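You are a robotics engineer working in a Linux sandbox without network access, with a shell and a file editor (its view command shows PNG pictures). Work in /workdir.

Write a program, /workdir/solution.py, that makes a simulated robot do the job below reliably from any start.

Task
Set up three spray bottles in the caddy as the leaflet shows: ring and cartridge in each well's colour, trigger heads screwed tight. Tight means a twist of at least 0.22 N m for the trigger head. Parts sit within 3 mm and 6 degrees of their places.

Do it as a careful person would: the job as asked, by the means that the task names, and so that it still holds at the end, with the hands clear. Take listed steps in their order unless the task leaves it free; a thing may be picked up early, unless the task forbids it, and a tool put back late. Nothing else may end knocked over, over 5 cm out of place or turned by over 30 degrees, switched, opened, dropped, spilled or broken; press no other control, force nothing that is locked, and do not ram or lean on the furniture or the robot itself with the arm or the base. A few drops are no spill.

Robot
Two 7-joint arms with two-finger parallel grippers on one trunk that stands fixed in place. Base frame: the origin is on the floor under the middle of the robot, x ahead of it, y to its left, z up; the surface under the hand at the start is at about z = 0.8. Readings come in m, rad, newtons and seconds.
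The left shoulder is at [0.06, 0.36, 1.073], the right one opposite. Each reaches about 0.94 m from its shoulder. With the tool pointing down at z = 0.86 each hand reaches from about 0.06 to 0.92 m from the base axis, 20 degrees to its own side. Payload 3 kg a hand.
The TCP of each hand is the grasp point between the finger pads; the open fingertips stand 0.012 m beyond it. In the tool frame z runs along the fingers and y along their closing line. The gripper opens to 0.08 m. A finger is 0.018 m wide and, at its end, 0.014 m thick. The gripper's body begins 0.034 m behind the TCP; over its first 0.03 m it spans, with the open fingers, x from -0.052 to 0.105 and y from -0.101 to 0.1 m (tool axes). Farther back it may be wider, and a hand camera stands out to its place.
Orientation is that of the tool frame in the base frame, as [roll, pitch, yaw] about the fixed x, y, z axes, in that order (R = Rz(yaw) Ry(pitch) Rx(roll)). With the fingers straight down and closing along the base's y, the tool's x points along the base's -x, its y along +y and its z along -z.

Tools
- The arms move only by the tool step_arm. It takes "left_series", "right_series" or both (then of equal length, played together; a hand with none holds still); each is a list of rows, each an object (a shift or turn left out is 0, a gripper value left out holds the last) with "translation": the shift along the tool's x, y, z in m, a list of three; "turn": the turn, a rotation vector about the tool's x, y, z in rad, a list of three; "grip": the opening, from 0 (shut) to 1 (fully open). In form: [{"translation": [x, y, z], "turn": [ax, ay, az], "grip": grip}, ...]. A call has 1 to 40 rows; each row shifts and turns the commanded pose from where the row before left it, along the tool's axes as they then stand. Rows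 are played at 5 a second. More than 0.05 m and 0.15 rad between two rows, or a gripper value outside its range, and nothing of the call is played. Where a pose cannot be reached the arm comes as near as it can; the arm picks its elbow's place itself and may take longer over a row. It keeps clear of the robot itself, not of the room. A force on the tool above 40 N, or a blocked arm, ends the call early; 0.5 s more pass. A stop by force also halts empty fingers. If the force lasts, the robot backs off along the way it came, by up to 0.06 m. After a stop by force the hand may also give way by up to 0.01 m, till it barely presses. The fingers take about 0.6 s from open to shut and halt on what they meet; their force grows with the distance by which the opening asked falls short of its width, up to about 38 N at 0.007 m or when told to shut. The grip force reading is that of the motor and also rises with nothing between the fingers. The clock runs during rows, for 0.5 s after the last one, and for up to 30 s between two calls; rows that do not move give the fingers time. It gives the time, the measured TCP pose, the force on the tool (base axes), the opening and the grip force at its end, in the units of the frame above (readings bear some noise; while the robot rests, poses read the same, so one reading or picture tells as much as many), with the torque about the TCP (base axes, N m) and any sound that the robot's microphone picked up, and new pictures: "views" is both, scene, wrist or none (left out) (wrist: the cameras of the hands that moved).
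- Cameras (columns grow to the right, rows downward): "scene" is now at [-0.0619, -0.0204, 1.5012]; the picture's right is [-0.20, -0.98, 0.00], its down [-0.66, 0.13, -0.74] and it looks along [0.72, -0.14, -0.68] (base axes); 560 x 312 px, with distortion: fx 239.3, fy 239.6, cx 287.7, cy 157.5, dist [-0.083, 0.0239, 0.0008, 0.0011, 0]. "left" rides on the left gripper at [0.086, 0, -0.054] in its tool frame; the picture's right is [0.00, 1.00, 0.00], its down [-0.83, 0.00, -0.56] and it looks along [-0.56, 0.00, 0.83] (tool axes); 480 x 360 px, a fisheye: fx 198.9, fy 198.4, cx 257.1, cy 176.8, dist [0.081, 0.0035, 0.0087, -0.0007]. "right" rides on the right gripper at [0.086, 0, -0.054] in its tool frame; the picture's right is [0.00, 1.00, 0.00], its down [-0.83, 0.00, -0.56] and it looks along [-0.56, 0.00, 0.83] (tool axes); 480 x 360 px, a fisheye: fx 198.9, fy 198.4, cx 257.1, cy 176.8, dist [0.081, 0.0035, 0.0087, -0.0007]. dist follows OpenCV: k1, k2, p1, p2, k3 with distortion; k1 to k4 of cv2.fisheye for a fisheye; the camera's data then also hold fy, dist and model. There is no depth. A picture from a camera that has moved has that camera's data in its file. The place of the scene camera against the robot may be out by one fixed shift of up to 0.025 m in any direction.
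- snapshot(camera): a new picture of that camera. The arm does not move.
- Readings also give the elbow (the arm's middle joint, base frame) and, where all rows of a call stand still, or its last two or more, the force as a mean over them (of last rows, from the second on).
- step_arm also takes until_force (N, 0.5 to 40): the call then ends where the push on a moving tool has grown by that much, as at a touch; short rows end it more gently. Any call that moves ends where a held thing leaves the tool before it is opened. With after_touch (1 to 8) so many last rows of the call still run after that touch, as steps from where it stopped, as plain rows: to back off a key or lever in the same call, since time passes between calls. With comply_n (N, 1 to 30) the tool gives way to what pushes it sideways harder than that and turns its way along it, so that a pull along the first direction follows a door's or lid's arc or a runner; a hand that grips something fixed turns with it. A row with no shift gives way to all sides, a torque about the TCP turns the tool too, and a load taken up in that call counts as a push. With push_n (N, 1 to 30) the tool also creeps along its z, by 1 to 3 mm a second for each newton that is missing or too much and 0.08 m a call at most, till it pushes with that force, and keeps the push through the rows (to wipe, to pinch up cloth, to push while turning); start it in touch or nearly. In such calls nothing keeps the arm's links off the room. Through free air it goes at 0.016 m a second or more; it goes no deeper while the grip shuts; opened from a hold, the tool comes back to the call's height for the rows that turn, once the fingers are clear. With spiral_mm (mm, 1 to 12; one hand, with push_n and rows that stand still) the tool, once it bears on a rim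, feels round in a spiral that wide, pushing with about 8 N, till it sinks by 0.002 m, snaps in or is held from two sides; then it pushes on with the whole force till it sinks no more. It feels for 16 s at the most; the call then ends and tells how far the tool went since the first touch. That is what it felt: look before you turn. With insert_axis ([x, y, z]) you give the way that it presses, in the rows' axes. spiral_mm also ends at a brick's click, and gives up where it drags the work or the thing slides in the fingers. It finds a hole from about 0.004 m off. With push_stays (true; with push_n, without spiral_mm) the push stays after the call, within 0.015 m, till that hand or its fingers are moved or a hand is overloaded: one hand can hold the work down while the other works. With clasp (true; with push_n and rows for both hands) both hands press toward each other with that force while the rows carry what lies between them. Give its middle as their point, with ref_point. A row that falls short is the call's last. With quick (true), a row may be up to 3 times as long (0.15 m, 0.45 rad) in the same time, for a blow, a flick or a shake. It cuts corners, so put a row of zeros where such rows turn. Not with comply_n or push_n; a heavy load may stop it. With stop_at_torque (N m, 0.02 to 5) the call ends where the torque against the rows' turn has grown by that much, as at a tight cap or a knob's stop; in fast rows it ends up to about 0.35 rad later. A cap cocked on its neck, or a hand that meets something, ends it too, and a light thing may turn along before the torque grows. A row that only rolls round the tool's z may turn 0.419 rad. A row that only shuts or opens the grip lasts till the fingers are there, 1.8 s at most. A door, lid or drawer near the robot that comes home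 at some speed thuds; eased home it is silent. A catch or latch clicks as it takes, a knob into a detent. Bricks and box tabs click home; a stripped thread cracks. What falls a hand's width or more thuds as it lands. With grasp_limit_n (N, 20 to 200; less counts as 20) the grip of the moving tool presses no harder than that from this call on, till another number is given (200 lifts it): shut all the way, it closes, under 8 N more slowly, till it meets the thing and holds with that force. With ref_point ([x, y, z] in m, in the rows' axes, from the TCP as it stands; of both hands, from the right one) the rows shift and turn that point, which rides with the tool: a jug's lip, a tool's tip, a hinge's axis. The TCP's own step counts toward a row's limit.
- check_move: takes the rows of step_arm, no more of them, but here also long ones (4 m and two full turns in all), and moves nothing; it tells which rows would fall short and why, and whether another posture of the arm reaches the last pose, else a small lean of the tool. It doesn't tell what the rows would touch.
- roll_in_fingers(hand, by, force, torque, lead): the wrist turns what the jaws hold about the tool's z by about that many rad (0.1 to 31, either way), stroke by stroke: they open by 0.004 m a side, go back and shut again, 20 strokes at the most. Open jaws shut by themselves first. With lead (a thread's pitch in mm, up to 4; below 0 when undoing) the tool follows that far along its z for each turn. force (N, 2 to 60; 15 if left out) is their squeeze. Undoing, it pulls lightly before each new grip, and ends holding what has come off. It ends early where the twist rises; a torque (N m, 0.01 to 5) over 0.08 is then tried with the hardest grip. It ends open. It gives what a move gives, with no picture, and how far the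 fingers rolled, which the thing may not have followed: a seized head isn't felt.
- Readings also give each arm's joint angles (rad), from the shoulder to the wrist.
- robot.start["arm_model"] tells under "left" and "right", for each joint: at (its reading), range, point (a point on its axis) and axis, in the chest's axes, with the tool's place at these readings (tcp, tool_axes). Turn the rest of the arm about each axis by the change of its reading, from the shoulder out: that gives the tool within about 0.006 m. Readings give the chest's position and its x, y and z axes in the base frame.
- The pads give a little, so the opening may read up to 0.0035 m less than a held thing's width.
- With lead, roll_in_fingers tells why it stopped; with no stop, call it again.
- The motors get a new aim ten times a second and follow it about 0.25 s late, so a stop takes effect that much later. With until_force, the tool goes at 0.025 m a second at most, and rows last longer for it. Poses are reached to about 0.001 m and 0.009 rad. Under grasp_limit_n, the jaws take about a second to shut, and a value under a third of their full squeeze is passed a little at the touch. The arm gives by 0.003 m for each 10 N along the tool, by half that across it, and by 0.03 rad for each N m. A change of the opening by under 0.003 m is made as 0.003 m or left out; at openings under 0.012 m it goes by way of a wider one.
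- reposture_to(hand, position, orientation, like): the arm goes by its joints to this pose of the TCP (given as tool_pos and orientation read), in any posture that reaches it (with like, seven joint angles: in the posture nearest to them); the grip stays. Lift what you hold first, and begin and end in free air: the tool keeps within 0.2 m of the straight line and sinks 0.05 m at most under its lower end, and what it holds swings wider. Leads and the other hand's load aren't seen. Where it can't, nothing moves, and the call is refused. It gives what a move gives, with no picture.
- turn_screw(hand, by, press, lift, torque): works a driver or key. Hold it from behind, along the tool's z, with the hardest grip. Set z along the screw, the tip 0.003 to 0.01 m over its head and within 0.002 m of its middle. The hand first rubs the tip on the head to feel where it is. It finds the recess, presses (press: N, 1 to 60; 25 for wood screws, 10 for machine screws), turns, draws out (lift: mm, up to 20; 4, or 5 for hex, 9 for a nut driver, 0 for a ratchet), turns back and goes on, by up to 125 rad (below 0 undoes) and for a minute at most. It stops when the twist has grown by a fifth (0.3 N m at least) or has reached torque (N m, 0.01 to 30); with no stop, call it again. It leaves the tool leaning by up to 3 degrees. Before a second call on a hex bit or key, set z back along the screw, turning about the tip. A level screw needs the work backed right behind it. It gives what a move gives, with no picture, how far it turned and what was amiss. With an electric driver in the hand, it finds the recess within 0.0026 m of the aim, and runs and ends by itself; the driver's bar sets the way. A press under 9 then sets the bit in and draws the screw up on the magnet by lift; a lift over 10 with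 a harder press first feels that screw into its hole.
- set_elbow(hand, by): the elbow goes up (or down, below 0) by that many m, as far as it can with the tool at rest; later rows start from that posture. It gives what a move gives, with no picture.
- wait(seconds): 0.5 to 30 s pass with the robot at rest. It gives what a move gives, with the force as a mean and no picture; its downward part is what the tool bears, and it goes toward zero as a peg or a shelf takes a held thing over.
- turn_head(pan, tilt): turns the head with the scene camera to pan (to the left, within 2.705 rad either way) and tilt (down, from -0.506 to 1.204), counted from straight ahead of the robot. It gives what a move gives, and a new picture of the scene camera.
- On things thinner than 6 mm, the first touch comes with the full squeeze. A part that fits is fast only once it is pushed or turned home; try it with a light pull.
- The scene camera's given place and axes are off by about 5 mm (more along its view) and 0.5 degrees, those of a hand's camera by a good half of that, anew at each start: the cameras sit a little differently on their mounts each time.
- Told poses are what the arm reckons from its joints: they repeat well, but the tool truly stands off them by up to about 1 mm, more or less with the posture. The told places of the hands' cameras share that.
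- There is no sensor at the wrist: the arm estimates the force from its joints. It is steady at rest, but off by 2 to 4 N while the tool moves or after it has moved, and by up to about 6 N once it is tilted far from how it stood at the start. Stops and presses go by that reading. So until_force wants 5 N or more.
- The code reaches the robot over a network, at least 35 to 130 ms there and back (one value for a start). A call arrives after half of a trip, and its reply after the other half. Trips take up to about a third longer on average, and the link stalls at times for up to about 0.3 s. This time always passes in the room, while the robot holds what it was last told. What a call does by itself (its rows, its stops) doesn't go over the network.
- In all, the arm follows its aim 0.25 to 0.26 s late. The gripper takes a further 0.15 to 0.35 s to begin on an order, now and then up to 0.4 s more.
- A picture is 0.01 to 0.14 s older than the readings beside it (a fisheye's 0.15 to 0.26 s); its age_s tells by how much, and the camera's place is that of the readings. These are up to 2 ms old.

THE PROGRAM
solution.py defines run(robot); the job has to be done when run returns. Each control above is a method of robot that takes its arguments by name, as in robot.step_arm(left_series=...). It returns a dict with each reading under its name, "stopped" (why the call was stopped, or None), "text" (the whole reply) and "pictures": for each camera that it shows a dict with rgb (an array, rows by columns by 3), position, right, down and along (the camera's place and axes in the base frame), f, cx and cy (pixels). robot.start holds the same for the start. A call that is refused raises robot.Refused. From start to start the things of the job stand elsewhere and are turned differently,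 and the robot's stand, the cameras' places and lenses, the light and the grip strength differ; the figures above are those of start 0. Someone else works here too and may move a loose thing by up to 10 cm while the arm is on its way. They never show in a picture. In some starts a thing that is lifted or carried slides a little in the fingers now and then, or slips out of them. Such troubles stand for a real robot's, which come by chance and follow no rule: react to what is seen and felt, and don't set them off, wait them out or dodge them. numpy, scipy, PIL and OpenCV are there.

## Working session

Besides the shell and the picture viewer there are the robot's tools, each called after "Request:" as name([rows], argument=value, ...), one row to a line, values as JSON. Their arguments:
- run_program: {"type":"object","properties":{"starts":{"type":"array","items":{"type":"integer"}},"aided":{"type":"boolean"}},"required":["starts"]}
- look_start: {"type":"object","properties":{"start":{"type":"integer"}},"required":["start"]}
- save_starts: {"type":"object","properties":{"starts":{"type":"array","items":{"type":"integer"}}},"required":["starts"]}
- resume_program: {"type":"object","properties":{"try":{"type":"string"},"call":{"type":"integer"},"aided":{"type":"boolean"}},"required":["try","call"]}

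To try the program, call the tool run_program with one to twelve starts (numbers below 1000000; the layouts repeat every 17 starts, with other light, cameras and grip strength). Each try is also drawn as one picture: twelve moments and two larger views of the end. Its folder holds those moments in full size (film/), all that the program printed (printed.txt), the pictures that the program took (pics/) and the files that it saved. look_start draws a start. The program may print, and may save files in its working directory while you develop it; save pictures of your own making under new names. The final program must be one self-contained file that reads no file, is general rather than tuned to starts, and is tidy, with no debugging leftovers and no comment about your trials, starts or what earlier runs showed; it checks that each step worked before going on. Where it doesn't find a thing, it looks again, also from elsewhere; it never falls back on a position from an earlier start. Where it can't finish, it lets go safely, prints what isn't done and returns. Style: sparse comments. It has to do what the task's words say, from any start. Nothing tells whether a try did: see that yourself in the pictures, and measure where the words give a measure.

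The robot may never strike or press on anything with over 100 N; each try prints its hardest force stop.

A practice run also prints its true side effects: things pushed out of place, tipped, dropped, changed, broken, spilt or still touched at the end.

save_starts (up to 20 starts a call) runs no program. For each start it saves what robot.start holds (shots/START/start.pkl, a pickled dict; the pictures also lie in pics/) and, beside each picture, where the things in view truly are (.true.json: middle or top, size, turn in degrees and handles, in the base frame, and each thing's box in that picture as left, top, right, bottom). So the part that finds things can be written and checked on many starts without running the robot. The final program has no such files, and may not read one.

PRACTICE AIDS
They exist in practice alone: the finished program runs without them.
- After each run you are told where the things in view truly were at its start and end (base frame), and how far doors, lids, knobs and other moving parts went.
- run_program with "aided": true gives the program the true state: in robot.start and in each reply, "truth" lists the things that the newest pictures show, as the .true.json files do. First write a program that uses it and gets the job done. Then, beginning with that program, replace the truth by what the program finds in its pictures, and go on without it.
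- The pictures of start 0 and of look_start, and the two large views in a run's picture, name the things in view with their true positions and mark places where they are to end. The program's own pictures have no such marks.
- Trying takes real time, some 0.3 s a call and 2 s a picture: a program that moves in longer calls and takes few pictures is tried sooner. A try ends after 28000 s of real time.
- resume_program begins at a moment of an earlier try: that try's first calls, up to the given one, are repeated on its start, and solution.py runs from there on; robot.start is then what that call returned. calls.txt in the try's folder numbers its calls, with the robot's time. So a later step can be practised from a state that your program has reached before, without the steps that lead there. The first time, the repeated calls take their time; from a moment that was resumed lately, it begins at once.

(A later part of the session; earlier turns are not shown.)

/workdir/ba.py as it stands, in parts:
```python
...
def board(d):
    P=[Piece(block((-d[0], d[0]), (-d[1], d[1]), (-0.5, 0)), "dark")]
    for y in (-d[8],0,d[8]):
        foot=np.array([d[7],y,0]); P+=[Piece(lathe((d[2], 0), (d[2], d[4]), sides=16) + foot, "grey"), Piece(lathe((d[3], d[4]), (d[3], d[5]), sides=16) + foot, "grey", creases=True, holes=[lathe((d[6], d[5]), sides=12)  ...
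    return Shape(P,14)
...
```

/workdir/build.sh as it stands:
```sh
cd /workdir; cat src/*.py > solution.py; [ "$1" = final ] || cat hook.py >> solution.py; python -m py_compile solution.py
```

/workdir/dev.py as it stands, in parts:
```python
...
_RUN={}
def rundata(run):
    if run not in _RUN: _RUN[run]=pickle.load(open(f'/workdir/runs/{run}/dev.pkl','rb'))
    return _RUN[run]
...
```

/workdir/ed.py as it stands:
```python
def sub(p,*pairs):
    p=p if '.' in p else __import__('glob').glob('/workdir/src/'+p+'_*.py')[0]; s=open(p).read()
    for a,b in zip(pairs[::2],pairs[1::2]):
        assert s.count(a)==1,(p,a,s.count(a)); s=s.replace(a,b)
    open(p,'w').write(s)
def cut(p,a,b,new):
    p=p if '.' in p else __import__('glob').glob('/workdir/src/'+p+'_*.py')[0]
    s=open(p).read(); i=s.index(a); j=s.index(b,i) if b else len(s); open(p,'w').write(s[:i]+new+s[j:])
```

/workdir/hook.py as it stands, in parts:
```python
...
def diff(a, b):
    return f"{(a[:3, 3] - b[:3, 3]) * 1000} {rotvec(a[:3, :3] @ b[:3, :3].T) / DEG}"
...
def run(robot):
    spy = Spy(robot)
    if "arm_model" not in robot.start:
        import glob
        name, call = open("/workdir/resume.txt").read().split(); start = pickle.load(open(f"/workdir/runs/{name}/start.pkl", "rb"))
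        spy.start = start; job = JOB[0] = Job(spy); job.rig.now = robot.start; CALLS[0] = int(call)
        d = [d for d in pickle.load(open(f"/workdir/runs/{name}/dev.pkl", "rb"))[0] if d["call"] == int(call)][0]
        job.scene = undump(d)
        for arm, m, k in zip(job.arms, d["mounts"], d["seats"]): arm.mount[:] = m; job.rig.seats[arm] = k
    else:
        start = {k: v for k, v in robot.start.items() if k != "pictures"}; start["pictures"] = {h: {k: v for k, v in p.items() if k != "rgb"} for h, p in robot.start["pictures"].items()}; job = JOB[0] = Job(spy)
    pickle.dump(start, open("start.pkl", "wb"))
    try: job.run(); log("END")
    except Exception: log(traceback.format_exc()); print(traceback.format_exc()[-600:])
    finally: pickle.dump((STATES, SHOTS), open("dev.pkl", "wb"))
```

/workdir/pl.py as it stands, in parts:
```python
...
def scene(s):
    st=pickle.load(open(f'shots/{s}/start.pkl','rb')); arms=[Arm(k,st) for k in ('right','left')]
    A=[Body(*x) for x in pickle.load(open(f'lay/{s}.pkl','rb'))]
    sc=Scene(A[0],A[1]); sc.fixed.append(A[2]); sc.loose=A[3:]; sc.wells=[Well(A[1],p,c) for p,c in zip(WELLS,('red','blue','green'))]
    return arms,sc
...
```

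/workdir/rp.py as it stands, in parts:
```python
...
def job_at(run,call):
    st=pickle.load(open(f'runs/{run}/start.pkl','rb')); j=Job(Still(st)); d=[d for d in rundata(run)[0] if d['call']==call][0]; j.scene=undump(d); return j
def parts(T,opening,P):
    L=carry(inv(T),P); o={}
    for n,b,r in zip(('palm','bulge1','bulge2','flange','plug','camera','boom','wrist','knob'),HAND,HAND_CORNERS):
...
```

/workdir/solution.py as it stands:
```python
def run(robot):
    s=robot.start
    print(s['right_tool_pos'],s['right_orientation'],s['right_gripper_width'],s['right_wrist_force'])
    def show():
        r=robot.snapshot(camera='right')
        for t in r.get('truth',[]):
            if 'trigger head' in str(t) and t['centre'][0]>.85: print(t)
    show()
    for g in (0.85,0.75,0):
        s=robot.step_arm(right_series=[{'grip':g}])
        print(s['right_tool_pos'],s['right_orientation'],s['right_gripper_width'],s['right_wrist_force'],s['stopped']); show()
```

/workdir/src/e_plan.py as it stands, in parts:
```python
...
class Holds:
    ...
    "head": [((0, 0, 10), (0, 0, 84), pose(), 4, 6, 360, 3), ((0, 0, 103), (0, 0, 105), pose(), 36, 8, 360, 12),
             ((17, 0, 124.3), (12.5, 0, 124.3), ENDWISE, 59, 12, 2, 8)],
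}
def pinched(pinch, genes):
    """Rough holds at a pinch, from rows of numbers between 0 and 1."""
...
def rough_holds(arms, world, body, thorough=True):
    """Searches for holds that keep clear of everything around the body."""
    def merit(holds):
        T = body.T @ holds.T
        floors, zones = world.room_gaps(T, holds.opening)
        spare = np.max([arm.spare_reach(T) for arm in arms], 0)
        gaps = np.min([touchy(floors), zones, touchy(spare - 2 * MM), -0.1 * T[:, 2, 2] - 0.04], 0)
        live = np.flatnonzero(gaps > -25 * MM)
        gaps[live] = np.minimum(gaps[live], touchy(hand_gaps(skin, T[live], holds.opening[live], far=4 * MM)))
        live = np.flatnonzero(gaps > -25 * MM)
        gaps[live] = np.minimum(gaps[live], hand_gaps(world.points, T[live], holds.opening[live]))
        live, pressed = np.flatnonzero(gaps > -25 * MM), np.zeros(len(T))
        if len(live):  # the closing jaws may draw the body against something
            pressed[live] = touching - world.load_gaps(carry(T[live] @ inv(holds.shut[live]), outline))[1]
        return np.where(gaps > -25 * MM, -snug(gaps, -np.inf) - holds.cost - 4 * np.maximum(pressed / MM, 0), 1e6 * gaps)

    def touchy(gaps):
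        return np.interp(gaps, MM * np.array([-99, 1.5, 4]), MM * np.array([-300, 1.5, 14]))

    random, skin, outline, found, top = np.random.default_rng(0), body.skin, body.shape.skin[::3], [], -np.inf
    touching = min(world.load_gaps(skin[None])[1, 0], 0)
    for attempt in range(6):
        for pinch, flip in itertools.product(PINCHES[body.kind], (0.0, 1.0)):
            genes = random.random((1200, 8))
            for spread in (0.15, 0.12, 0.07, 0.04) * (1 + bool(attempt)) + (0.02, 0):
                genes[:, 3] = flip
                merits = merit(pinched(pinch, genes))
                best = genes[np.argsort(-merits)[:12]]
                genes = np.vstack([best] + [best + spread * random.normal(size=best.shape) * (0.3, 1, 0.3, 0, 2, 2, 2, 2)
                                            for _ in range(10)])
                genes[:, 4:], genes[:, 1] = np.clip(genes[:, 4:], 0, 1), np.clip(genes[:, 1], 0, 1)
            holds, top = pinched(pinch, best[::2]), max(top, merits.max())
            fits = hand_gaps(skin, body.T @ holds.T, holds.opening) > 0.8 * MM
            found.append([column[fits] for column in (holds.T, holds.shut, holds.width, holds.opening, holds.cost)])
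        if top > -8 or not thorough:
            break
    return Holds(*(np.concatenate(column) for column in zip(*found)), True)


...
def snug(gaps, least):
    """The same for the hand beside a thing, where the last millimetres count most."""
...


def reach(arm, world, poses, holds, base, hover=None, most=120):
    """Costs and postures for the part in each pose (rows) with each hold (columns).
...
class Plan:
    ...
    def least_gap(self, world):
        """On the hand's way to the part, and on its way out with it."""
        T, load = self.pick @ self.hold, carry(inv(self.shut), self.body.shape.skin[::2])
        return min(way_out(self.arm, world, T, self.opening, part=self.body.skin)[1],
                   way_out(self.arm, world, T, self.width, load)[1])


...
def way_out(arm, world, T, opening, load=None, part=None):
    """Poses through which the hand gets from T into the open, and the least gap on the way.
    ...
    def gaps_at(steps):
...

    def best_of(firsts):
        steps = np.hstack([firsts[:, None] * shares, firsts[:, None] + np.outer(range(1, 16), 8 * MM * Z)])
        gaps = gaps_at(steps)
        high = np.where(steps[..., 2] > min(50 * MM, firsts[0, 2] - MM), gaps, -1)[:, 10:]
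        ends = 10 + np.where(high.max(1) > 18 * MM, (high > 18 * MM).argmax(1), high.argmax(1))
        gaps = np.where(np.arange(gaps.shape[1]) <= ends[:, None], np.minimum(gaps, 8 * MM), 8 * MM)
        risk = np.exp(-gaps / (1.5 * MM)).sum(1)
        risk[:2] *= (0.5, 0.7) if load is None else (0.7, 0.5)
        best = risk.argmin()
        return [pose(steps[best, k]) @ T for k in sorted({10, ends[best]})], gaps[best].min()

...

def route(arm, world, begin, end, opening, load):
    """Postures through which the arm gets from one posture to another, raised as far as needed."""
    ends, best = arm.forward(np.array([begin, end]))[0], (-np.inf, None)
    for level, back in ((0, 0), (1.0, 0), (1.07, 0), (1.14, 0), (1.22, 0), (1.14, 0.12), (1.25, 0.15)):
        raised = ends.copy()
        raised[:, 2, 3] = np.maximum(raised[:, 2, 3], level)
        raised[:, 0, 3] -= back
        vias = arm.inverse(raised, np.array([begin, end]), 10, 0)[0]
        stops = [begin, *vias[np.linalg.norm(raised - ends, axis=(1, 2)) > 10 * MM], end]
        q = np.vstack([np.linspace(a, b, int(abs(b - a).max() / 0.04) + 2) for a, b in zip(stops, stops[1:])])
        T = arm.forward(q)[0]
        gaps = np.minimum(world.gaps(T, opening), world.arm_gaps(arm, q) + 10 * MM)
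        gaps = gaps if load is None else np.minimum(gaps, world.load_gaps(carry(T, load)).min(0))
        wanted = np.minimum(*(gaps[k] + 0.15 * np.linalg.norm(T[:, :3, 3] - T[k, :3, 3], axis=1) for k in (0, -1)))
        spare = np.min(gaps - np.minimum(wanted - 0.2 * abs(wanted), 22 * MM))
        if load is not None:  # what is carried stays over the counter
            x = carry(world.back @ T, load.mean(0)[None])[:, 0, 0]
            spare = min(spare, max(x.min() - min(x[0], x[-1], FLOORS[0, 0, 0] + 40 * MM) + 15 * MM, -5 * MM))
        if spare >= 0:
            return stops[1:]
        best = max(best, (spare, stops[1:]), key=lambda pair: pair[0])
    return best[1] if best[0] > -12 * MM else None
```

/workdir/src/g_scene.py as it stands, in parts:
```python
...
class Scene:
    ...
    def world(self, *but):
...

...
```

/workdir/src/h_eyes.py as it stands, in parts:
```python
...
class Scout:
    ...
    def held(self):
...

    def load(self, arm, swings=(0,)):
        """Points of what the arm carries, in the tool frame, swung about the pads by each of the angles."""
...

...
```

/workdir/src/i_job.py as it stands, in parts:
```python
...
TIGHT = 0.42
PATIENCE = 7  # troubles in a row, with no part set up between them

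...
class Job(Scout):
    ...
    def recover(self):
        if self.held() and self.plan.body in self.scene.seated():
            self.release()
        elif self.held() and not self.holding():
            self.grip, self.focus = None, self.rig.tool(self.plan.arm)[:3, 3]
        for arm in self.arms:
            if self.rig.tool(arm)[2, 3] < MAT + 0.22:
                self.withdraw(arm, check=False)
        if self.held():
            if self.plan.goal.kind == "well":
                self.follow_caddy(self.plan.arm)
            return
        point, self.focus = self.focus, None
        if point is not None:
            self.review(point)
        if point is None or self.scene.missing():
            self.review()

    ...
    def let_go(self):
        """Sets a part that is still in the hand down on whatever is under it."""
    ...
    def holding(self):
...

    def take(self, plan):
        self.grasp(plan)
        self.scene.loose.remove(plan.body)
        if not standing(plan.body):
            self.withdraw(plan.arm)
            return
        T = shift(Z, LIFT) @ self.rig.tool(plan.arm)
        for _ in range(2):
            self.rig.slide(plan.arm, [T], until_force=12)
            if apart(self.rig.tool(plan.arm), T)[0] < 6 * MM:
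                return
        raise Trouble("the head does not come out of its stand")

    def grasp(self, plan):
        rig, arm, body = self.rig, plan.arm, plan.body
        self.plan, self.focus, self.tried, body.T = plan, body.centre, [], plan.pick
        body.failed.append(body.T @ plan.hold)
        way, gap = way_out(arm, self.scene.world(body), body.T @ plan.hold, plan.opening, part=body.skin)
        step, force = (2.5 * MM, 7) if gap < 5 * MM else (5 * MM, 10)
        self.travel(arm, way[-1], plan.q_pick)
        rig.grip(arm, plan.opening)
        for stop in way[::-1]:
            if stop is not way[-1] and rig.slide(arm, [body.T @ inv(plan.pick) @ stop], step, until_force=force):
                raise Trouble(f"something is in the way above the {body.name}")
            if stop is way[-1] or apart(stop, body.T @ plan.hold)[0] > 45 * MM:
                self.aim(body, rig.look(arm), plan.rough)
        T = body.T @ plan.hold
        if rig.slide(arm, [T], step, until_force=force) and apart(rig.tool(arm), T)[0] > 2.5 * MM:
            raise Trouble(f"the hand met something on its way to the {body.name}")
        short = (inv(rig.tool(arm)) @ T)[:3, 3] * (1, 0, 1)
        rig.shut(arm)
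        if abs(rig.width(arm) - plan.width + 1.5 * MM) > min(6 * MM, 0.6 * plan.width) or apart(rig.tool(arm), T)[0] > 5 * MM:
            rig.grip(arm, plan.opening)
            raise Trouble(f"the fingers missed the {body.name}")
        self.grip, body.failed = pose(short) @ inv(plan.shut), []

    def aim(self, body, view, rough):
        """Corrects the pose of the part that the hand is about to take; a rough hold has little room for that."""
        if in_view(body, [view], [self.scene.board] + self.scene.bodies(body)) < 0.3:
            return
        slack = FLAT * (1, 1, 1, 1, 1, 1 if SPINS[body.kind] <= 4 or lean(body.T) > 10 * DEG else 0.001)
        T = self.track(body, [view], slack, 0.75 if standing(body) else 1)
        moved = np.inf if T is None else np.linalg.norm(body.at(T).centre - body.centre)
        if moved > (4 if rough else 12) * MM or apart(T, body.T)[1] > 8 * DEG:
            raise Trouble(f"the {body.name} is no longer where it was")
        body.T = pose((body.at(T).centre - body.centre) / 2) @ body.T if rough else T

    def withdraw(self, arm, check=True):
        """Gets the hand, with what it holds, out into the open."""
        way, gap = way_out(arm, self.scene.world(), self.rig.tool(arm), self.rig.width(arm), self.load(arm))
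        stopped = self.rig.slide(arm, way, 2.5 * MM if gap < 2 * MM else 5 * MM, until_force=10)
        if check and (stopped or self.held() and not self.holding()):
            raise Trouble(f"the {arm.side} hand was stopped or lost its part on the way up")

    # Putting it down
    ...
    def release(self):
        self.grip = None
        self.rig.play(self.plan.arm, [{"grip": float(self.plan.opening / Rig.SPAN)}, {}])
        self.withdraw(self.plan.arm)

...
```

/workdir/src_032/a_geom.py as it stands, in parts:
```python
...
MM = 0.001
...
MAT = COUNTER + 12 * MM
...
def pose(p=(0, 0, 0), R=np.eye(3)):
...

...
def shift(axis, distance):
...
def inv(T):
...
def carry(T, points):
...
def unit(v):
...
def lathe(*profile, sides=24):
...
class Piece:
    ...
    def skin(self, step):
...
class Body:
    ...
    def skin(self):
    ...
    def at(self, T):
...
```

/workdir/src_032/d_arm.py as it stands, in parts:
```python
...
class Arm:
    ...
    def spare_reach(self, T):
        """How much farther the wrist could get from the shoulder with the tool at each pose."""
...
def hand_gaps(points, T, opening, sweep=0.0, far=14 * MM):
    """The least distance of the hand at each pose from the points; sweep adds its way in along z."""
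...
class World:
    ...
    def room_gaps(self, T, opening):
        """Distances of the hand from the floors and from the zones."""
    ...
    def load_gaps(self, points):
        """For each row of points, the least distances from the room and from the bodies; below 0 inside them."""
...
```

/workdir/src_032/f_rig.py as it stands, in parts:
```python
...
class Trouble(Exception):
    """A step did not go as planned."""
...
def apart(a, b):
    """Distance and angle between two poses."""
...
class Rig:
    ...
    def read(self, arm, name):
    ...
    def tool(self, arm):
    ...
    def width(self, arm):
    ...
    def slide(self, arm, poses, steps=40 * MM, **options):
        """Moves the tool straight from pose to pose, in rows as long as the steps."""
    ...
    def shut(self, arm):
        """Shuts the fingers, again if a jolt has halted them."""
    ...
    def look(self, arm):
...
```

```bash
cd /workdir && export OMP_NUM_THREADS=1 && cat > t40.py <<'E'
from dev import *
import re
for f in sorted(glob.glob('runs/0[23]*/dev.pkl')):
    run=f.split('/')[1]
    if run<'029' or 'w59' not in open(f'runs/{run}/log.txt').read(): continue
    last=None
    for s in rundata(run)[1]:
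        if s['held'] and s['held'][0]=='head' and s['width']>0.045:
            G=inv(s['held'][1]); print(run,s['call'],'w%.1f'%(s['width']*1000),np.round(G[:3,3]*1000),np.round(G[:3,2],2),np.round(G[:3,1],2))
    _RUN.clear()
E
python t40.py; cat t36.py; cat src/d_arm.py | sed -n 95,174p
```

```text
from rp import *
np.set_printoptions(precision=2)
def rough_report(s,xy,n=12):
    arms,sc=scene(s); sc.zones=[]; b=at(sc,*xy); W=sc.world(b); t=time.time(); H=rough_holds(arms,W,b); print('search',time.time()-t)
    T=b.T@H.T; c=np.array([reach(a,W,b.T[None],H,H.cost)[0][0] for a in arms]).min(0)
    f,z=W.room_gaps(T,H.opening); g=hand_gaps(W.points,T,H.opening); sp=np.max([a.spare_reach(T) for a in arms],0)
    seen=set()
    for i in np.argsort(np.where(np.isfinite(c),c,999-np.minimum(g,z)*1000)):
        key=(H.width[i],round(T[i,0,0]),round(T[i,1,0]))
        if key in seen: continue
        seen.add(key); load=carry(inv(H.shut[i]),b.shape.skin); t=time.time()
        wi=way_out(arms[0],W,T[i],H.opening[i],part=b.skin); wo=way_out(arms[0],W,T[i],H.width[i],load)
        print(f'w{H.width[i]*1000:.0f} o{H.opening[i]*1000:.0f} h{H.T[i,2,3]*1000:.0f} c{c[i]:.0f}/{H.cost[i]:.1f} floor{f[i]*1000:.1f} zone{z[i]*1000:.0f} gap{g[i]*1000:.1f} spare{sp[i]*1000:.0f} z{T[i,:3,2]} x{T[i,:3,0]} in{wi[1]*1000:.1f} out{wo[1]*1000:.1f}',[((p-T[i])[:3,3]*1000).round().astype(int).tolist() for p in wo[0]],parts(T[i],H.opening[i],W.points)[:24],f'{time.time()-t:.1f}s')
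    return arms,sc,b,H
if __name__=='__main__':
    a=sys.argv; arms,sc,b,H=rough_report(int(a[1]),(int(a[2]),int(a[3])))
    cv2.imwrite('v/a.png',top(sc,k=2.0,box=(-60,300,int(a[3])-200,int(a[3])+200))[...,::-1])
HAND_CORNERS = [radius * MM for radius in (6, 6, 10, 32, 4, 2, 2, 45, 28)]
FINGER = MM * np.array([[(-9, 9), (0, 14.5), (-7.5, 12)], [(-10, 10), (0, 20), (-14, -7.5)],
                        [(-11, 11), (3, 26), (-35, -14)]])
# Board frame: what the hands may come close to, and the walls, shelf and stored things that they keep off.
FLOORS = np.array([[(-0.2, 1), (-1, 2), (-1, COUNTER - MAT)], [(-0.16, 0.16), (-0.39, 0.39), (-1, 0)]])
KEEP_OFF = MM * np.array([
    [(-999, 999), (-999, -620), (-99, 999)], [(440, 999), (-999, 999), (-99, 999)], [(250, 999), (-999, 999), (590, 999)],
    [(226, 999), (-999, 999), (-99, 24)], [(210, 999), (0, 280), (-99, 52)], [(205, 999), (-430, -340), (-99, 72)],
    [(245, 999), (300, 999), (-99, 150)], [(290, 999), (140, 290), (-99, 300)], [(335, 999), (-999, 999), (-99, 300)],
    [(140, 999), (500, 999), (-99, 150)]])
FAR = 25 * MM


def hand_gaps(points, T, opening, sweep=0.0, far=14 * MM):
    """The least distance of the hand at each pose from the points; sweep adds its way in along z."""
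    hand, finger = HAND.copy(), FINGER.copy()
    hand[:, 2, 0] -= sweep
    finger[:, 2, 0] -= sweep
    half, gaps = np.broadcast_to(opening, len(T)) / 2, np.full(len(T), far)
    for k in range(0, len(T), 24):
        rows = np.arange(k, min(k + 24, len(T)))
        middles = T[rows, :3, 3] - 0.08 * T[rows, :3, 2]
        near = points[((points > middles.min(0) - 0.16) & (points < middles.max(0) + 0.16)).all(1)]
        back = inv(T[rows]).astype(np.float32)
        x, y, z = (back[:, :3, :3] @ near.T.astype(np.float32) + back[:, :3, 3:]).swapaxes(0, 1)
        pad = abs(y) - half[rows, None].astype(np.float32)
        by_hand = (z < far - 35 * MM) & (abs(y) < 104 * MM + far) & (abs(x - 30 * MM) < 84 * MM + far)
        by_finger = (z < far + 12 * MM) & (abs(x) < 11 * MM + far) & (abs(pad - 13 * MM) < 13 * MM + far)
        for close, across, boxes, corners in ((by_hand, y, hand, HAND_CORNERS), (by_finger, pad, finger, (0, 0, 0))):
            counts = close.sum(1)
            if counts.any():
                found = box_gaps(np.array([x[close], across[close], z[close]]).T, boxes, corners)
                hit = rows[counts > 0]
                gaps[hit] = np.minimum(gaps[hit], np.minimum.reduceat(found, (counts.cumsum() - counts)[counts > 0]))
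    return gaps


class World:
    """What stands in the way: the given bodies and the room around the board."""

    def __init__(self, board, bodies, zones=()):
        self.back, self.bodies, self.zones = inv(board.T), [board, *bodies], np.array([*KEEP_OFF, *zones])
        self.points = np.vstack([body.skin for body in self.bodies])
        self.tree = cKDTree(self.points)

    def room_gaps(self, T, opening):
        """Distances of the hand from the floors and from the zones."""
        hand, finger = (np.vstack([block(*box) for box in boxes]) for boxes in (HAND, FINGER))
        finger = finger + np.broadcast_to(opening, len(T))[:, None, None] * Y / 2
        corners = np.hstack([np.tile(hand, (len(T), 1, 1)), finger, finger * (1, -1, 1)])
        corners = carry(self.back @ T, corners).astype(np.float32)
        floors = box_gaps(corners, FLOORS)
        floors[:, :len(hand)] -= 3 * MM
        return floors.min(1), box_gaps(corners, self.zones).min(1)

    def arm_gaps(self, arm, q):
        """The least distance of the arm from anything, the other arm included."""
        spine = arm.spine(q)
        room = box_gaps(carry(self.back, spine[:, :-1]), np.vstack([FLOORS, self.zones]))
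        things = self.tree.query(spine[:, :-1], distance_upper_bound=0.1)[0]
        twin = np.linalg.norm(spine[:, :, None] - arm.twin, axis=-1).min((1, 2)) - 0.22
        return np.minimum(np.minimum(room, things).min(1) - 62 * MM, np.minimum(twin, FAR))

    def load_gaps(self, points):
        """For each row of points, the least distances from the room and from the bodies; below 0 inside them."""
        room = box_gaps(carry(self.back, points), np.vstack([FLOORS, self.zones])).min(1) + 4 * MM
        gaps, low, high = np.full(len(points), FAR), points.min(1) - FAR, points.max(1) + FAR
        for body in self.bodies:
            for piece in body.shape.pieces:
                corners = carry(body.T, piece.corners)
                rows = np.flatnonzero(((high > corners.min(0)) & (low < corners.max(0))).all(1))
                if len(rows) and piece.radius < 0.3:
                    row, k = np.nonzero(((points[rows] > corners.min(0) - FAR) & (points[rows] < corners.max(0) + FAR)).all(2))
                    np.minimum.at(gaps, rows[row], -piece.depth(carry(inv(body.T), points[rows[row], k])))
        return np.array([room, gaps])

    def gaps(self, T, opening):
        """The least distance of the hand from anything; the fingers may come closer to the floors."""
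        floors, zones = self.room_gaps(T, opening)
        return np.min([floors + 3 * MM, zones, hand_gaps(self.points, T, opening, far=FAR)], 0)Traceback (most recent call last):
  File "/workdir/t40.py", line 10, in <module>
    _RUN.clear()
    ^^^^
NameError: name '_RUN' is not defined
```

```bash
cd /workdir && export OMP_NUM_THREADS=1 && sed -i 's/    _RUN.clear()/    import dev; dev._RUN.clear()/' t40.py && python t40.py; cat rp.py | head -30
```

```text
032_start15 358 w60.5 [ 18.  12. 124.] [-0.15 -0.99  0.  ] [-0. -0. -1.]
032_start23 417 w60.7 [ 17.   9. 124.] [-0.26 -0.97  0.  ] [0. 0. 1.]
032_start25 307 w59.0 [-14.  12. 124.] [-0.1  -0.99 -0.  ] [-0. -0.  1.]
032_start33 374 w60.6 [ 16.  11. 124.] [-0.06 -1.    0.  ] [0. 0. 1.]
032_start34 57 w58.8 [-13.   9. 124.] [-0.23 -0.97 -0.  ] [-0. -0.  1.]
032_start38 59 w58.9 [-15.  11. 124.] [ 0.08 -1.   -0.  ] [-0. -0.  1.]
032_start38 64 w58.9 [-15.  11. 124.] [ 0.08 -1.   -0.  ] [-0. -0.  1.]
032_start38 429 w60.5 [ 18.  11. 124.] [-0.11 -0.99  0.  ] [0. 0. 1.]
037_start104 464 w59.2 [-15.  12. 124.] [ 0.2  -0.98 -0.  ] [-0. -0.  1.]
037_start104 658 w61.0 [ 21.  -2. 124.] [-0.79  0.61 -0.  ] [ 0. -0. -1.]
037_start119 60 w59.2 [-14.  10. 124.] [-0.23 -0.97 -0.  ] [-0. -0.  1.]
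from pl import *
class Still:
    class Refused(Exception): pass
    def __init__(s,start): s.start=start
def job_at(run,call):
    st=pickle.load(open(f'runs/{run}/start.pkl','rb')); j=Job(Still(st)); d=[d for d in rundata(run)[0] if d['call']==call][0]; j.scene=undump(d); return j
def parts(T,opening,P):
    L=carry(inv(T),P); o={}
    for n,b,r in zip(('palm','bulge1','bulge2','flange','plug','camera','boom','wrist','knob'),HAND,HAND_CORNERS):
        g=box_gaps(L,b[None],[r]); k=g.argmin(); o[n]=(g[k],L[k])
    F=np.c_[L[:,0],abs(L[:,1])-opening/2,L[:,2]]; g=box_gaps(F,FINGER); o['finger']=(g.min(),L[g.argmin()])
    return ' '.join(f'{n} {g*1000:.1f}@{np.round(l*1000).astype(int)}' for n,(g,l) in sorted(o.items(),key=lambda x:x[1][0])[:3])
```

```bash
cd /workdir && export OMP_NUM_THREADS=1 && cat > e1.py <<'E'
from ed import *
sub('e','''             ((17, 0, 124.3), (12.5, 0, 124.3), ENDWISE, 59, 12, 2, 8)],''','''             ((17, 0, 124.3), (12.5, 0, 124.3), ENDWISE, 59, 12, 1, 8), ((-13, 0, 124.3), (-12, 0, 124.3), ENDWISE, 59, 12, 1, 8),
             ((55, 0, 146.2), (49, 0, 146.2), ENDWISE, 12, 9, 1, 6)],''')
E
python e1.py; cat > t41.py <<'E'
from rp import *
np.set_printoptions(precision=2)
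def report(j,b):
    arms,sc=j.arms,j.scene; W=sc.world(b); t=time.time(); H=rough_holds(arms,W,b); print('search %.0f'%(time.time()-t))
    T=b.T@H.T; c=np.array([reach(a,W,b.T[None],H,H.cost)[0][0] for a in arms]).min(0)
    f,z=W.room_gaps(T,H.opening); g=hand_gaps(W.points,T,H.opening); sp=np.max([a.spare_reach(T) for a in arms],0)
    seen=set()
    for i in np.argsort(np.where(np.isfinite(c),c,999-np.minimum(g,z)*1000)):
        key=(H.width[i],H.T[i,0,3]>0 and H.width[i]>.05,round(T[i,0,0]),round(T[i,1,0]))
        if key in seen: continue
        seen.add(key); load=carry(inv(H.shut[i]),b.shape.skin); t=time.time()
        if not np.isfinite(c[i]) and H.width[i]!=0.012: continue
        wi=way_out(arms[0],W,T[i],H.opening[i],part=b.skin); wo=way_out(arms[0],W,T[i],H.width[i],load)
        print(f'w{H.width[i]*1000:.0f} o{H.opening[i]*1000:.0f} h{(H.T[i,:3,3]*1000).round()} c{c[i]:.0f}/{H.cost[i]:.1f} floor{f[i]*1000:.1f} zone{z[i]*1000:.0f} gap{g[i]*1000:.1f} spare{sp[i]*1000:.0f} z{T[i,:3,2]} in{wi[1]*1000:.1f} out{wo[1]*1000:.1f}',[((p-T[i])[:3,3]*1000).round().astype(int).tolist() for p in wo[0]],parts(T[i],H.opening[i],W.points)[:24])
if __name__=='__main__':
  for call in map(int,sys.argv[2:]):
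    j=job_at(sys.argv[1],call); b=min((b for b in j.scene.loose if b.kind=='head'),key=lambda b:np.linalg.norm(b.centre-(0.875,-0.17,0.83)))
    print('posts in head frame',(carry(inv(b.T)@j.scene.board.T,(POSTS[1]+[0,0,15])*MM)*1000).round()); report(j,b)
E
python t41.py 037_start123 46 69 137
```

```text
posts in head frame [ 20.  -0. 120.]
search 20
w12 o36 h[ 56.   7. 151.] c7/3.6 floor2.1 zone36 gap6.6 spare59 z[ 0.02  0.17 -0.99] in5.1 out-0.3 [[-43, 7, 24], [-43, 7, 136]] boom 6.6@[ 48  21 -75] f
w12 o35 h[ 56.   8. 151.] c8/3.7 floor2.4 zone38 gap5.2 spare64 z[ 0.04  0.2  -0.98] in5.2 out-0.3 [[-54, 9, 30], [-54, 9, 126]] palm 5.2@[ 22  99 -31] p
w59 o80 h[-14.  10. 132.] c40/3.3 floor1.4 zone22 gap-0.1 spare33 z[ 0.16 -0.15 -0.98] in-0.1 out-1.3 [[-11, 10, 68], [-11, 10, 132]] boom -0.1@[ 46 -14 -76] 
posts in head frame [ 22.  -2. 118.]
search 50
w12 o33 h[ 55.   9. 151.] c14/3.6 floor3.0 zone30 gap2.6 spare50 z[ 0.04  0.13 -0.99] in2.3 out0.8 [[-42, -14, 24], [-42, -14, 136]] plug 2.6@[-57  -1 -79] f
w59 o80 h[-13.  11. 131.] c29/3.5 floor2.8 zone38 gap0.8 spare63 z[ 0.19 -0.01 -0.98] in0.8 out0.4 [[-39, 20, 24], [-39, 20, 120]] boom 0.8@[ 42 -14 -69] p
w12 o19 h[ 56.   7. 145.] cinf/3.4 floor2.9 zone16 gap-4.0 spare3 z[-0.16  0.22 -0.96] in-4.0 out-4.1 [[4, -4, 55]] boom -4.0@[ 59  10 -75] 
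posts in head frame [ 20.  -1. 120.]
search 31
w4 o11 h[-0.  5. 66.] c11/3.9 floor14.5 zone39 gap3.3 spare14 z[ 0.23 -0.08 -0.97] in3.3 out-2.1 [[-35, 0, 55], [-35, 0, 127]] bulge1 3.3@[ 29 -37 -80]
w4 o18 h[-3.  3. 76.] c12/4.6 floor8.7 zone33 gap3.9 spare22 z[ 0.24 -0.14 -0.96] in3.6 out-4.5 [[0, 0, 70], [0, 0, 134]] bulge2 3.9@[ 35 -37 -90]
w12 o26 h[ 56.   8. 145.] c14/2.2 floor3.4 zone13 gap2.4 spare21 z[ 0.03  0.14 -0.99] in2.4 out-3.8 [[0, 0, 70], [0, 0, 134]] bulge1 2.4@[-28 -35 -73]
w12 o28 h[ 55.   9. 146.] c19/1.8 floor1.9 zone26 gap1.7 spare45 z[ 0.14  0.17 -0.98] in1.7 out-4.0 [[0, 0, 70], [0, 0, 134]] flange 1.7@[ 25  40 -87]
```

```bash
cd /workdir && export OMP_NUM_THREADS=1 && sed -i 's/((55, 0, 146.2), (49, 0, 146.2)/((53, 0, 146.2), (49, 0, 146.2)/' src/e_plan.py && python t41.py 037_start123 46 && sh build.sh && echo "037_start123 46" > resume.txt && cat >> solution.py <<'E'
_step = Job.step; N=[0]
def step(self, doubt):
    N[0]+=1
    if N[0]>4: raise SystemExit
    _step(self, doubt)
Job.step = step
def run(robot, run=run):
    try: run(robot)
    except SystemExit: pass
E
```

```text
posts in head frame [ 20.  -0. 120.]
search 54
w12 o20 h[ 54.   8. 145.] c9/2.3 floor2.9 zone33 gap3.6 spare62 z[ 0.07  0.15 -0.99] in3.6 out-1.5 [[-54, 9, 30], [-54, 9, 126]] flange 3.6@[ 34  31 -90]
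w12 o26 h[ 54.   8. 148.] c12/2.7 floor2.5 zone35 gap2.9 spare63 z[ 0.06  0.16 -0.99] in2.9 out-0.4 [[-43, 7, 24], [-43, 7, 136]] plug 2.9@[-42 -19 -50] b
w59 o80 h[-14.  11. 132.] c32/3.4 floor2.3 zone25 gap0.5 spare37 z[ 0.17 -0.12 -0.98] in0.5 out-1.2 [[-39, 39, 30], [-39, 39, 62]] palm 0.5@[-14  99 -34] b
```

Request:
resume_program(try="037_start123", call=46, aided=true)

```text
start 123: the program crashed; ended at 74 s after 0 calls; force stops 0; side effects: none; picture: runs/039_start123/film.png
truly, at the start (base frame, m): square bottle middle [0.875, 0.009, 0.87], turned -5.0 degrees; red code ring middle [0.565, -0.369, 0.818], turned -40.0 degrees; red refill cartridge middle [0.593, -0.512, 0.836], turned -11.0 degrees; square bottle middle [0.599, 0.005, 0.87], turned 77.0 degrees; blue code ring middle [0.776, -0.346, 0.818], turned -21.0 degrees; blue refill cartridge middle [0.676, -0.551, 0.836], turned 12.0 degrees; square bottle middle [0.715, 0.051, 0.87], turned -99.0 degrees; green code ring middle [0.74, -0.551, 0.818], turned -119.0 degrees; green refill cartridge middle [0.844, -0.443, 0.836], turned -3.0 degrees; trigger head middle [0.716, 0.191, 0.834], turned 80.0 degrees; trigger head middle [0.606, -0.194, 0.836], turned 100.0 degrees; trigger head middle [0.877, -0.175, 0.835], turned -179.0 degrees; bottle caddy middle [0.685, -0.18, 0.833], turned -90.0 degrees; bottle caddy board middle [0.72, -0.18, 0.863], turned -90.0 degrees; bottle caddy leaflet middle [0.731, 0.484, 0.933], turned -88.0 degrees
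truly, at the end (base frame, m): square bottle middle [0.875, 0.009, 0.87], turned -5.0 degrees; red code ring middle [0.565, -0.369, 0.818], turned -40.0 degrees; red refill cartridge middle [0.593, -0.512, 0.836], turned -11.0 degrees; square bottle middle [0.599, 0.005, 0.87], turned 77.0 degrees; blue code ring middle [0.776, -0.346, 0.818], turned -21.0 degrees; blue refill cartridge middle [0.676, -0.551, 0.836], turned 12.0 degrees; square bottle middle [0.715, 0.051, 0.87], turned -99.0 degrees; green code ring middle [0.74, -0.551, 0.818], turned -119.0 degrees; green refill cartridge middle [0.844, -0.443, 0.836], turned -3.0 degrees; trigger head middle [0.716, 0.191, 0.834], turned 80.0 degrees; trigger head middle [0.606, -0.194, 0.836], turned 100.0 degrees; trigger head middle [0.877, -0.175, 0.835], turned -179.0 degrees; bottle caddy middle [0.685, -0.18, 0.833], turned -90.0 degrees; bottle caddy board middle [0.72, -0.18, 0.863], turned -90.0 degrees; spray head middle [1.071, 0.022, 0.945], turned -97.0 degrees; blue-topped spray bottle middle [1.071, 0.019, 0.911], turned -97.0 degrees
truly, parts that move: blue trigger turns from 0 (shut) to 30 (open) degrees: -0 at the start, -0 to -0 on the way, -0 at the end
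Traceback (most recent call last):
  File "solution.py", line 2249, in run
    try: run(robot)
         ~~~^^^^^^^
  File "solution.py", line 2237, in run
    start = {k: v for k, v in robot.start.items() if k != "pictures"}; start["pictures"] = {h: {k: v for k, v in p.items() if k != "rgb"} for h, p in robot.start["pictures"].items()}; job = JOB[0] = Job(spy)
                                                                                                                                                                                                       ~~~^^^^^
  File "solution.py", line 1709, in __init__
    super().__init__(robot)
    ~~~~~~~~~~~~~~~~^^^^^^^
  File "solution.py", line 1475, in __init__
    self.rig = Rig(robot)
               ~~~^^^^^^^
  File "solution.py", line 1291, in __init__
    self.seats = {arm: inv(self.tool(arm)) @ camera_pose(robot.start["pictures"][arm.side]) for arm in self.arms}
                                                         ~~~~~~~~~~~~~~~~~~~~~~~^^^^^^^^^^
KeyError: 'right'
```

```bash
cd /workdir && cut -c1-170 runs/039_start123/log.txt
```

```text
(no output)
```

```bash
cd /workdir && sed -i 's/if "arm_model" not in robot.start:/if robot.start["clock"] > 1:/' hook.py && cat > ex/steps.py <<'E'
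_step = Job.step; N=[0]
def step(self, doubt):
    N[0]+=1
    if N[0]>STEPS: raise SystemExit
    _step(self, doubt)
Job.step = step
def run(robot, run=run):
    try: run(robot)
    except SystemExit: pass
E
sh build.sh; (echo STEPS=4; cat ex/steps.py) >> solution.py
```

```text
(no output)
```

Request:
resume_program(try="037_start123", call=46, aided=true)

```text
start 123: the program ran to its end; ended at 167 s after 27 calls; force stops 0; side effects: none; picture: runs/040_start123/film.png
truly, at the start (base frame, m): square bottle middle [0.875, 0.009, 0.87], turned -5.0 degrees; red code ring middle [0.565, -0.369, 0.818], turned -40.0 degrees; red refill cartridge middle [0.593, -0.512, 0.836], turned -11.0 degrees; square bottle middle [0.599, 0.005, 0.87], turned 77.0 degrees; blue code ring middle [0.776, -0.346, 0.818], turned -21.0 degrees; blue refill cartridge middle [0.676, -0.551, 0.836], turned 12.0 degrees; square bottle middle [0.715, 0.051, 0.87], turned -99.0 degrees; green code ring middle [0.74, -0.551, 0.818], turned -119.0 degrees; green refill cartridge middle [0.844, -0.443, 0.836], turned -3.0 degrees; trigger head middle [0.716, 0.191, 0.834], turned 80.0 degrees; trigger head middle [0.606, -0.194, 0.836], turned 100.0 degrees; trigger head middle [0.877, -0.175, 0.835], turned -179.0 degrees; bottle caddy middle [0.685, -0.18, 0.833], turned -90.0 degrees; bottle caddy board middle [0.72, -0.18, 0.863], turned -90.0 degrees; bottle caddy leaflet middle [0.731, 0.484, 0.933], turned -88.0 degrees
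truly, at the end (base frame, m): square bottle middle [0.875, 0.009, 0.87], turned -5.0 degrees; red code ring middle [0.565, -0.369, 0.818], turned -40.0 degrees; red refill cartridge middle [0.594, -0.512, 0.836], turned -11.0 degrees; square bottle middle [0.599, 0.005, 0.87], turned 77.0 degrees; blue code ring middle [0.776, -0.346, 0.818], turned -21.0 degrees; blue refill cartridge middle [0.677, -0.551, 0.836], turned 13.0 degrees; square bottle middle [0.715, 0.051, 0.87], turned -99.0 degrees; green code ring middle [0.741, -0.551, 0.818], turned -118.0 degrees; green refill cartridge middle [0.845, -0.443, 0.836], turned -3.0 degrees; trigger head middle [0.716, 0.191, 0.834], turned 80.0 degrees; trigger head middle [0.606, -0.194, 0.836], turned 100.0 degrees; trigger head middle [0.869, -0.149, 0.836], turned -153.0 degrees; bottle caddy board middle [0.72, -0.18, 0.863], turned -90.0 degrees; sponge middle [0.99, -0.26, 0.816]; bottle caddy middle [0.685, -0.18, 0.833], turned -90.0 degrees; kitchen cleaner trigger middle [1.117, -0.336, 1.025], turned to -0.0 degrees (shut 0.0, open 20.0)
truly, parts that move: kitchen cleaner trigger turns from 0 (shut) to 20 (open) degrees: -0 at the start, -0 to -0 on the way, -0 at the end
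Trying again: the right hand was stopped or lost its part on the way up.
Trying again: the right arm did not get there (stopped (right hand): the held thing left the tool; the commanded pose is now the measured one).
```

```bash
cd /workdir && cut -c1-170 runs/040_start123/log.txt
```

```text
[46 74s c151] PLAN head [157   5  22] -> mat [  65 -288   39] right cost 53 rough True w12 o20 z147 tilt 12/15
[51 114s c152]   track head #0 s0.68 d[-0.2  1.5] 0.9 err[-0.3  1.7 -1. ] tilt 100/100 yaw -179.0
[54 118s c152]   track head #1 s0.64 d[0.1 1.1] 0.8 err[-0.1  2.  -1. ] tilt 100/100 yaw -179.0
[57 126s c158]   stop: step_arm stopped in row 4 (right hand): F; the 
[57 133s c158]   slide off [  40.8   -5.4 -131.9] [-0.  -0.2 -0.4] [ 1.4  0.9 -1.7]
[57 133s c158] TROUBLE the right hand was stopped or lost its part on the way up
[58 133s c164]   stop: step_arm stopped in row 3 (right hand): F; the 
[58 140s c164]   slide off [  42.8   -6.5 -128. ] [ 0.1 -0.  -0. ] [2.3 1.6 0.7]
[59 140s c165]   stop: reposture_to stopped (right hand): the held thing left the tool; the commanded pose is now the measured
[59 142s c165] TROUBLE the right arm did not get there (stopped (right hand): the held thing left the tool; the commanded pose is now the measured one)
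[60 146s c165]   slide off [  0.5  -0.4 -10.7] [-0.3  0.9 -0.1] [0.8 0.7 1.3]
[73 167s c177] FOUND bR[  56 -166]t0:0.80 rC[-127 -332]t0:0.00 gR[  20 -371]t0:0.00 rR[-155 -189]t0:0.00 gC[ 123 -263]t0:0.00 bC[ -44 -371]t0:0.00 hH[ -4 372]t105:0.00 hH
```

```bash
cd /workdir && export OMP_NUM_THREADS=1 && cat > e1.py <<'E'
from ed import *
cut('e','''    def best_of(firsts):''','''def route(''','''    def risk(gaps):
        return np.exp(-np.minimum(gaps, 8 * MM) / (1.5 * MM))

    def best_of(paths):
        steps = np.hstack([paths, paths[:, -1:] + np.outer(range(1, 16), 8 * MM * Z)])
        gaps, last = gaps_at(steps), paths.shape[1] - 1
        high = np.where(steps[..., 2] > min(50 * MM, paths[0, -1, 2] - MM), gaps, -1)[:, last:]
        ends = last + np.where(high.max(1) > 18 * MM, (high > 18 * MM).argmax(1), high.argmax(1))
        gaps = np.where(np.arange(gaps.shape[1]) <= ends[:, None], np.minimum(gaps, 8 * MM), 8 * MM)
        risks = risk(gaps).sum(1)
        risks[:2] *= (0.5, 0.7) if load is None else (0.7, 0.5)
        best = risks.argmin()
        return [pose(step) @ T for step in bends(steps[best, :ends[best] + 1])], gaps[best].min()

    shares = np.linspace(0, 1, 19)[:, None]
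    plain = np.array([-HOVER * T[:3, 2], HOVER * Z])[:, None] * shares
    way, gap = best_of(plain)
    if gap > 2.4 * MM or gaps_at(np.zeros((1, 1, 3))) < gap + 0.2 * MM:
        return way, gap
    steep = MM * lathe((6, 55), (14, 55), (35, 55), sides=8)[:, None] * shares
    fans = [MM * lathe((54, rise), sides=36)[:, None] * shares for rise in (8, 30)]
    return best_of(np.vstack([plain, steep, *(winding(fan, risk(gaps_at(fan))) for fan in fans)]))


def winding(fan, risks):
    """The safest paths of several lengths outward through a fan of rays; they may cross from ray to ray."""
    rays, rings = risks.shape
    totals, paths, found = np.zeros(rays), fan.copy(), []
    for k in range(1, rings):
        across = np.linalg.norm(fan[:, None, k] - fan[:, k], axis=2) / np.linalg.norm(fan[0, 1])
        options = np.where(across < 1.5, totals + across * (0.01 + 0.3 * risks[:, k, None]), np.inf)
        totals, paths = options.min(1) + risks[:, k], paths[options.argmin(1)]
        paths[:, k:] = fan[:, k, None]
        if k % 3 == 0:
            found.append(paths[np.argsort(totals + 3 * risks[:, k])[:6:2]])
    return np.vstack(found)


def bends(path):
    """The points at which the path changes its direction, and its end."""
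    path = path[np.r_[True, np.diff(path, axis=0).any(1)]]
    legs = unit(np.diff(path, axis=0))
    return path[1:][np.r_[np.sum(legs[1:] * legs[:-1], 1) < 0.999, True]]


''')
sub('e','''carry(inv(self.shut), self.body.shape.skin[::2])''','''carry(inv(self.shut), self.body.shape.skin)''')
cut('e','''    def merit(holds):''','''    def touchy(gaps):''','''    def pressed(holds):
        """The cost of the closing jaws drawing the body against something."""
        gaps = world.load_gaps(carry(body.T @ holds.T @ inv(holds.shut), outline))[1]
        return 4 * np.maximum(touching - gaps, 0) / MM

    def merit(pinch, genes):
        holds = pinched(pinch, genes)
        T = body.T @ holds.T
        floors, zones = world.room_gaps(T, holds.opening)
        spare = np.max([arm.spare_reach(T) for arm in arms], 0)
        gaps = np.array([touchy(floors), zones, touchy(spare - 2 * MM), -0.1 * T[:, 2, 2] - 0.04, *np.ones((2, len(T)))])
        live = np.flatnonzero(gaps.min(0) > -25 * MM)
        gaps[-2, live] = touchy(hand_gaps(skin, T[live], holds.opening[live], far=4 * MM))
        live = np.flatnonzero(gaps.min(0) > -25 * MM)
        gaps[-1, live] = hand_gaps(world.points, T[live], holds.opening[live])
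        live, merits = np.flatnonzero(gaps.min(0) > -25 * MM), 1e6 * gaps.min(0)
        if len(live):
            merits[live] = -snug(gaps[:, live], -np.inf).sum(0) - holds.cost[live] - pressed(pinched(pinch, genes[live]))
        return merits

''')
sub('e','''merits = merit(pinched(pinch, genes))''','''merits = merit(pinch, genes)''',
'''            found.append([column[fits] for column in (holds.T, holds.shut, holds.width, holds.opening, holds.cost)])
''','''            columns = holds.T, holds.shut, holds.width, holds.opening, holds.cost + pressed(holds)
            found.append([column[fits] for column in columns])
''')
cut('i','''        for stop in way[::-1]:''','''            raise Trouble(f"the hand met something on its way to the {body.name}")''','''        self.aim(body, rig.look(arm), plan.rough)
        way = inv(plan.pick) @ [*way[-2::-1], plan.pick @ plan.hold]
        if apart(way[0], plan.hold)[0] > 45 * MM:
            if rig.slide(arm, body.T @ way[:1], step, until_force=force):
                raise Trouble(f"something is in the way above the {body.name}")
            self.aim(body, rig.look(arm), plan.rough)
        T = body.T @ plan.hold
        if rig.slide(arm, body.T @ way, step, until_force=force) and apart(rig.tool(arm), T)[0] > 2.5 * MM:
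''')
sub('i','''        body.T = pose((body.at(T).centre - body.centre) / 2) @ body.T if rough else T
''','''        body.T = shift(unit(body.at(T).centre - body.centre), max(moved - 1.5 * MM, 0)) @ body.T if rough else T
''','''        for arm in self.arms:
            if self.rig.tool(arm)[2, 3] < MAT + 0.22:
                self.withdraw(arm, check=False)
''','''        for arm in self.arms:
            if self.rig.tool(arm)[2, 3] < MAT + 0.22 and not self.withdraw(arm) and self.load(arm) is not None:
                self.focus = self.rig.tool(arm)[:3, 3]
                self.let_go()
''','''    def withdraw(self, arm, check=True):
        """Gets the hand, with what it holds, out into the open."""
''','''    def withdraw(self, arm):
        """Gets the hand, with what it holds, out into the open; tells whether nothing stopped it."""
''','''        stopped = self.rig.slide(arm, way, 2.5 * MM if gap < 2 * MM else 5 * MM, until_force=10)
        if check and (stopped or self.held() and not self.holding()):
            raise Trouble(f"the {arm.side} hand was stopped or lost its part on the way up")
''','''        return not self.rig.slide(arm, way, 2.5 * MM if gap < 2 * MM else 5 * MM, until_force=10)

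    def rise(self, arm):
        if not self.withdraw(arm) or self.held() and not self.holding():
            raise Trouble(f"the {arm.side} hand was stopped or lost its part on the way up")
''','PATIENCE = 7','PATIENCE = 10')
s=open('src/i_job.py').read()
s=s.replace('''            self.withdraw(plan.arm)
''','''            self.rise(plan.arm)
''').replace('self.withdraw(self.plan.arm)','self.rise(self.plan.arm)')
open('src/i_job.py','w').write(s)
E
python e1.py; grep -n "withdraw\|rise(" src/i_job.py; sed -n 25,62p src/a_geom.py;  python t41.py 037_start123 46 69 137
```

```text
66:            if self.rig.tool(arm)[2, 3] < MAT + 0.22 and not self.withdraw(arm) and self.load(arm) is not None:
106:            self.withdraw(arm)
177:            self.rise(plan.arm)
221:    def withdraw(self, arm):
226:    def rise(self, arm):
227:        if not self.withdraw(arm) or self.held() and not self.holding():
277:        self.rise(self.plan.arm)
303:            self.rise(plan.arm)
def pose(p=(0, 0, 0), R=np.eye(3)):
    T = np.eye(4)
    T[:3, :3], T[:3, 3] = R, p
    return T


def turn(axis, angle):
    """A turn about the axis, or a stack of them for a row of angles."""
    T = np.tile(np.eye(4), np.shape(angle) + (1, 1))
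    T[..., :3, :3] = Rotation.from_rotvec(np.multiply.outer(angle, axis)).as_matrix()
    return T


def shift(axis, distance):
    steps = np.multiply.outer(distance, axis)
    T = np.tile(np.eye(4), steps.shape[:-1] + (1, 1))
    T[..., :3, 3] = steps
    return T


def twist(d):
    return pose(d[:3], Rotation.from_rotvec(d[3:]).as_matrix())


def inv(T):
    return np.linalg.inv(T)


def carry(T, points):
    return points @ T[..., :3, :3].swapaxes(-1, -2) + (T[:3, 3] if T.ndim == 2 else T[:, None, :3, 3])


def unit(v):
    return v / np.maximum(np.linalg.norm(v, axis=-1, keepdims=True), 1e-12)


def rotvec(R):
    return Rotation.from_matrix(R).as_rotvec()
posts in head frame [ 20.  -0. 120.]
search 74
w12 o22 h[ 54.   8. 146.] c8/2.6 floor3.3 zone34 gap4.3 spare62 z[ 0.06  0.15 -0.99] in4.3 out1.0 [[-5, 4, 3], [-8, 5, 5], [-11, 4, 7], [-20, 7, 12], [-24, 4, 13], [-44, 8, 25], [-44, 8, 137]] flange 4.3@[ 34  31 -90]
w12 o23 h[ 54.   8. 146.] c13/2.4 floor2.7 zone36 gap2.5 spare66 z[ 0.08  0.17 -0.98] in2.5 out0.9 [[-10, 6, 7], [-14, 5, 8], [-20, 7, 12], [-24, 4, 13], [-44, 8, 25], [-44, 8, 137]] plug 2.5@[-42 -19 -49] p
w59 o80 h[-14.  12. 132.] c46/16.2 floor3.0 zone26 gap0.4 spare38 z[ 0.17 -0.1  -0.98] in0.4 out-1.3 [[-1, 3, 2], [-3, 5, 3], [-6, 7, 5], [-8, 9, 7], [-11, 10, 8], [-28, 23, 20], [-28, 23, 132]] boom 0.4@[ 42 -14 -76] p
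posts in head frame [ 22.  -2. 118.]
search 75
w12 o18 h[ 54.   8. 146.] c15/2.1 floor3.5 zone29 gap2.2 spare50 z[ 0.07  0.16 -0.98] in2.2 out-0.2 [[-3, 1, 2], [-6, 0, 3], [-9, -2, 5], [-24, -4, 13], [-25, -9, 15], [-51, -18, 30], [-51, -18, 126]] flange 2.2@[ 32  32 -88]
w59 o80 h[-14.  11. 131.] c34/12.6 floor2.5 zone38 gap1.2 spare64 z[ 0.2  -0.03 -0.98] in1.2 out0.4 [[-14, 5, 8], [-18, 3, 10], [-21, 0, 12], [-24, -4, 13], [-25, -9, 15], [-34, -12, 20], [-34, -12, 132]] palm 1.2@[-11  99 -34] b
w12 o18 h[ 55.   7. 144.] cinf/3.2 floor3.4 zone17 gap-4.5 spare7 z[-0.14  0.21 -0.97] in-4.5 out-4.5 [[0, 0, 126]] camera -4.5@[ 78  14 -54
posts in head frame [ 20.  -1. 120.]
search 75
w4 o26 h[-4.  2. 79.] c12/4.8 floor6.4 zone29 gap4.2 spare21 z[ 0.24 -0.16 -0.96] in4.2 out-4.8 [[0, 0, 134]] bulge2 4.2@[ 36 -34 -92]
w4 o21 h[-1.  5. 67.] c12/4.1 floor14.7 zone34 gap3.8 spare8 z[ 0.19 -0.06 -0.98] in3.8 out-2.5 [[-35, 0, 55], [-35, 0, 127]] bulge1 3.8@[ 29 -33 -81]
w12 o23 h[ 54.   8. 146.] c14/2.6 floor4.0 zone9 gap2.8 spare11 z[-0.03  0.15 -0.99] in2.8 out-4.8 [[0, 0, 134]] plug 2.8@[-39 -19 -50] b
w12 o23 h[ 53.   9. 146.] c23/1.7 floor2.4 zone25 gap1.2 spare42 z[ 0.12  0.18 -0.98] in1.2 out-3.9 [[0, 0, 134]] bulge2 1.2@[ -33  -34 -1
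```

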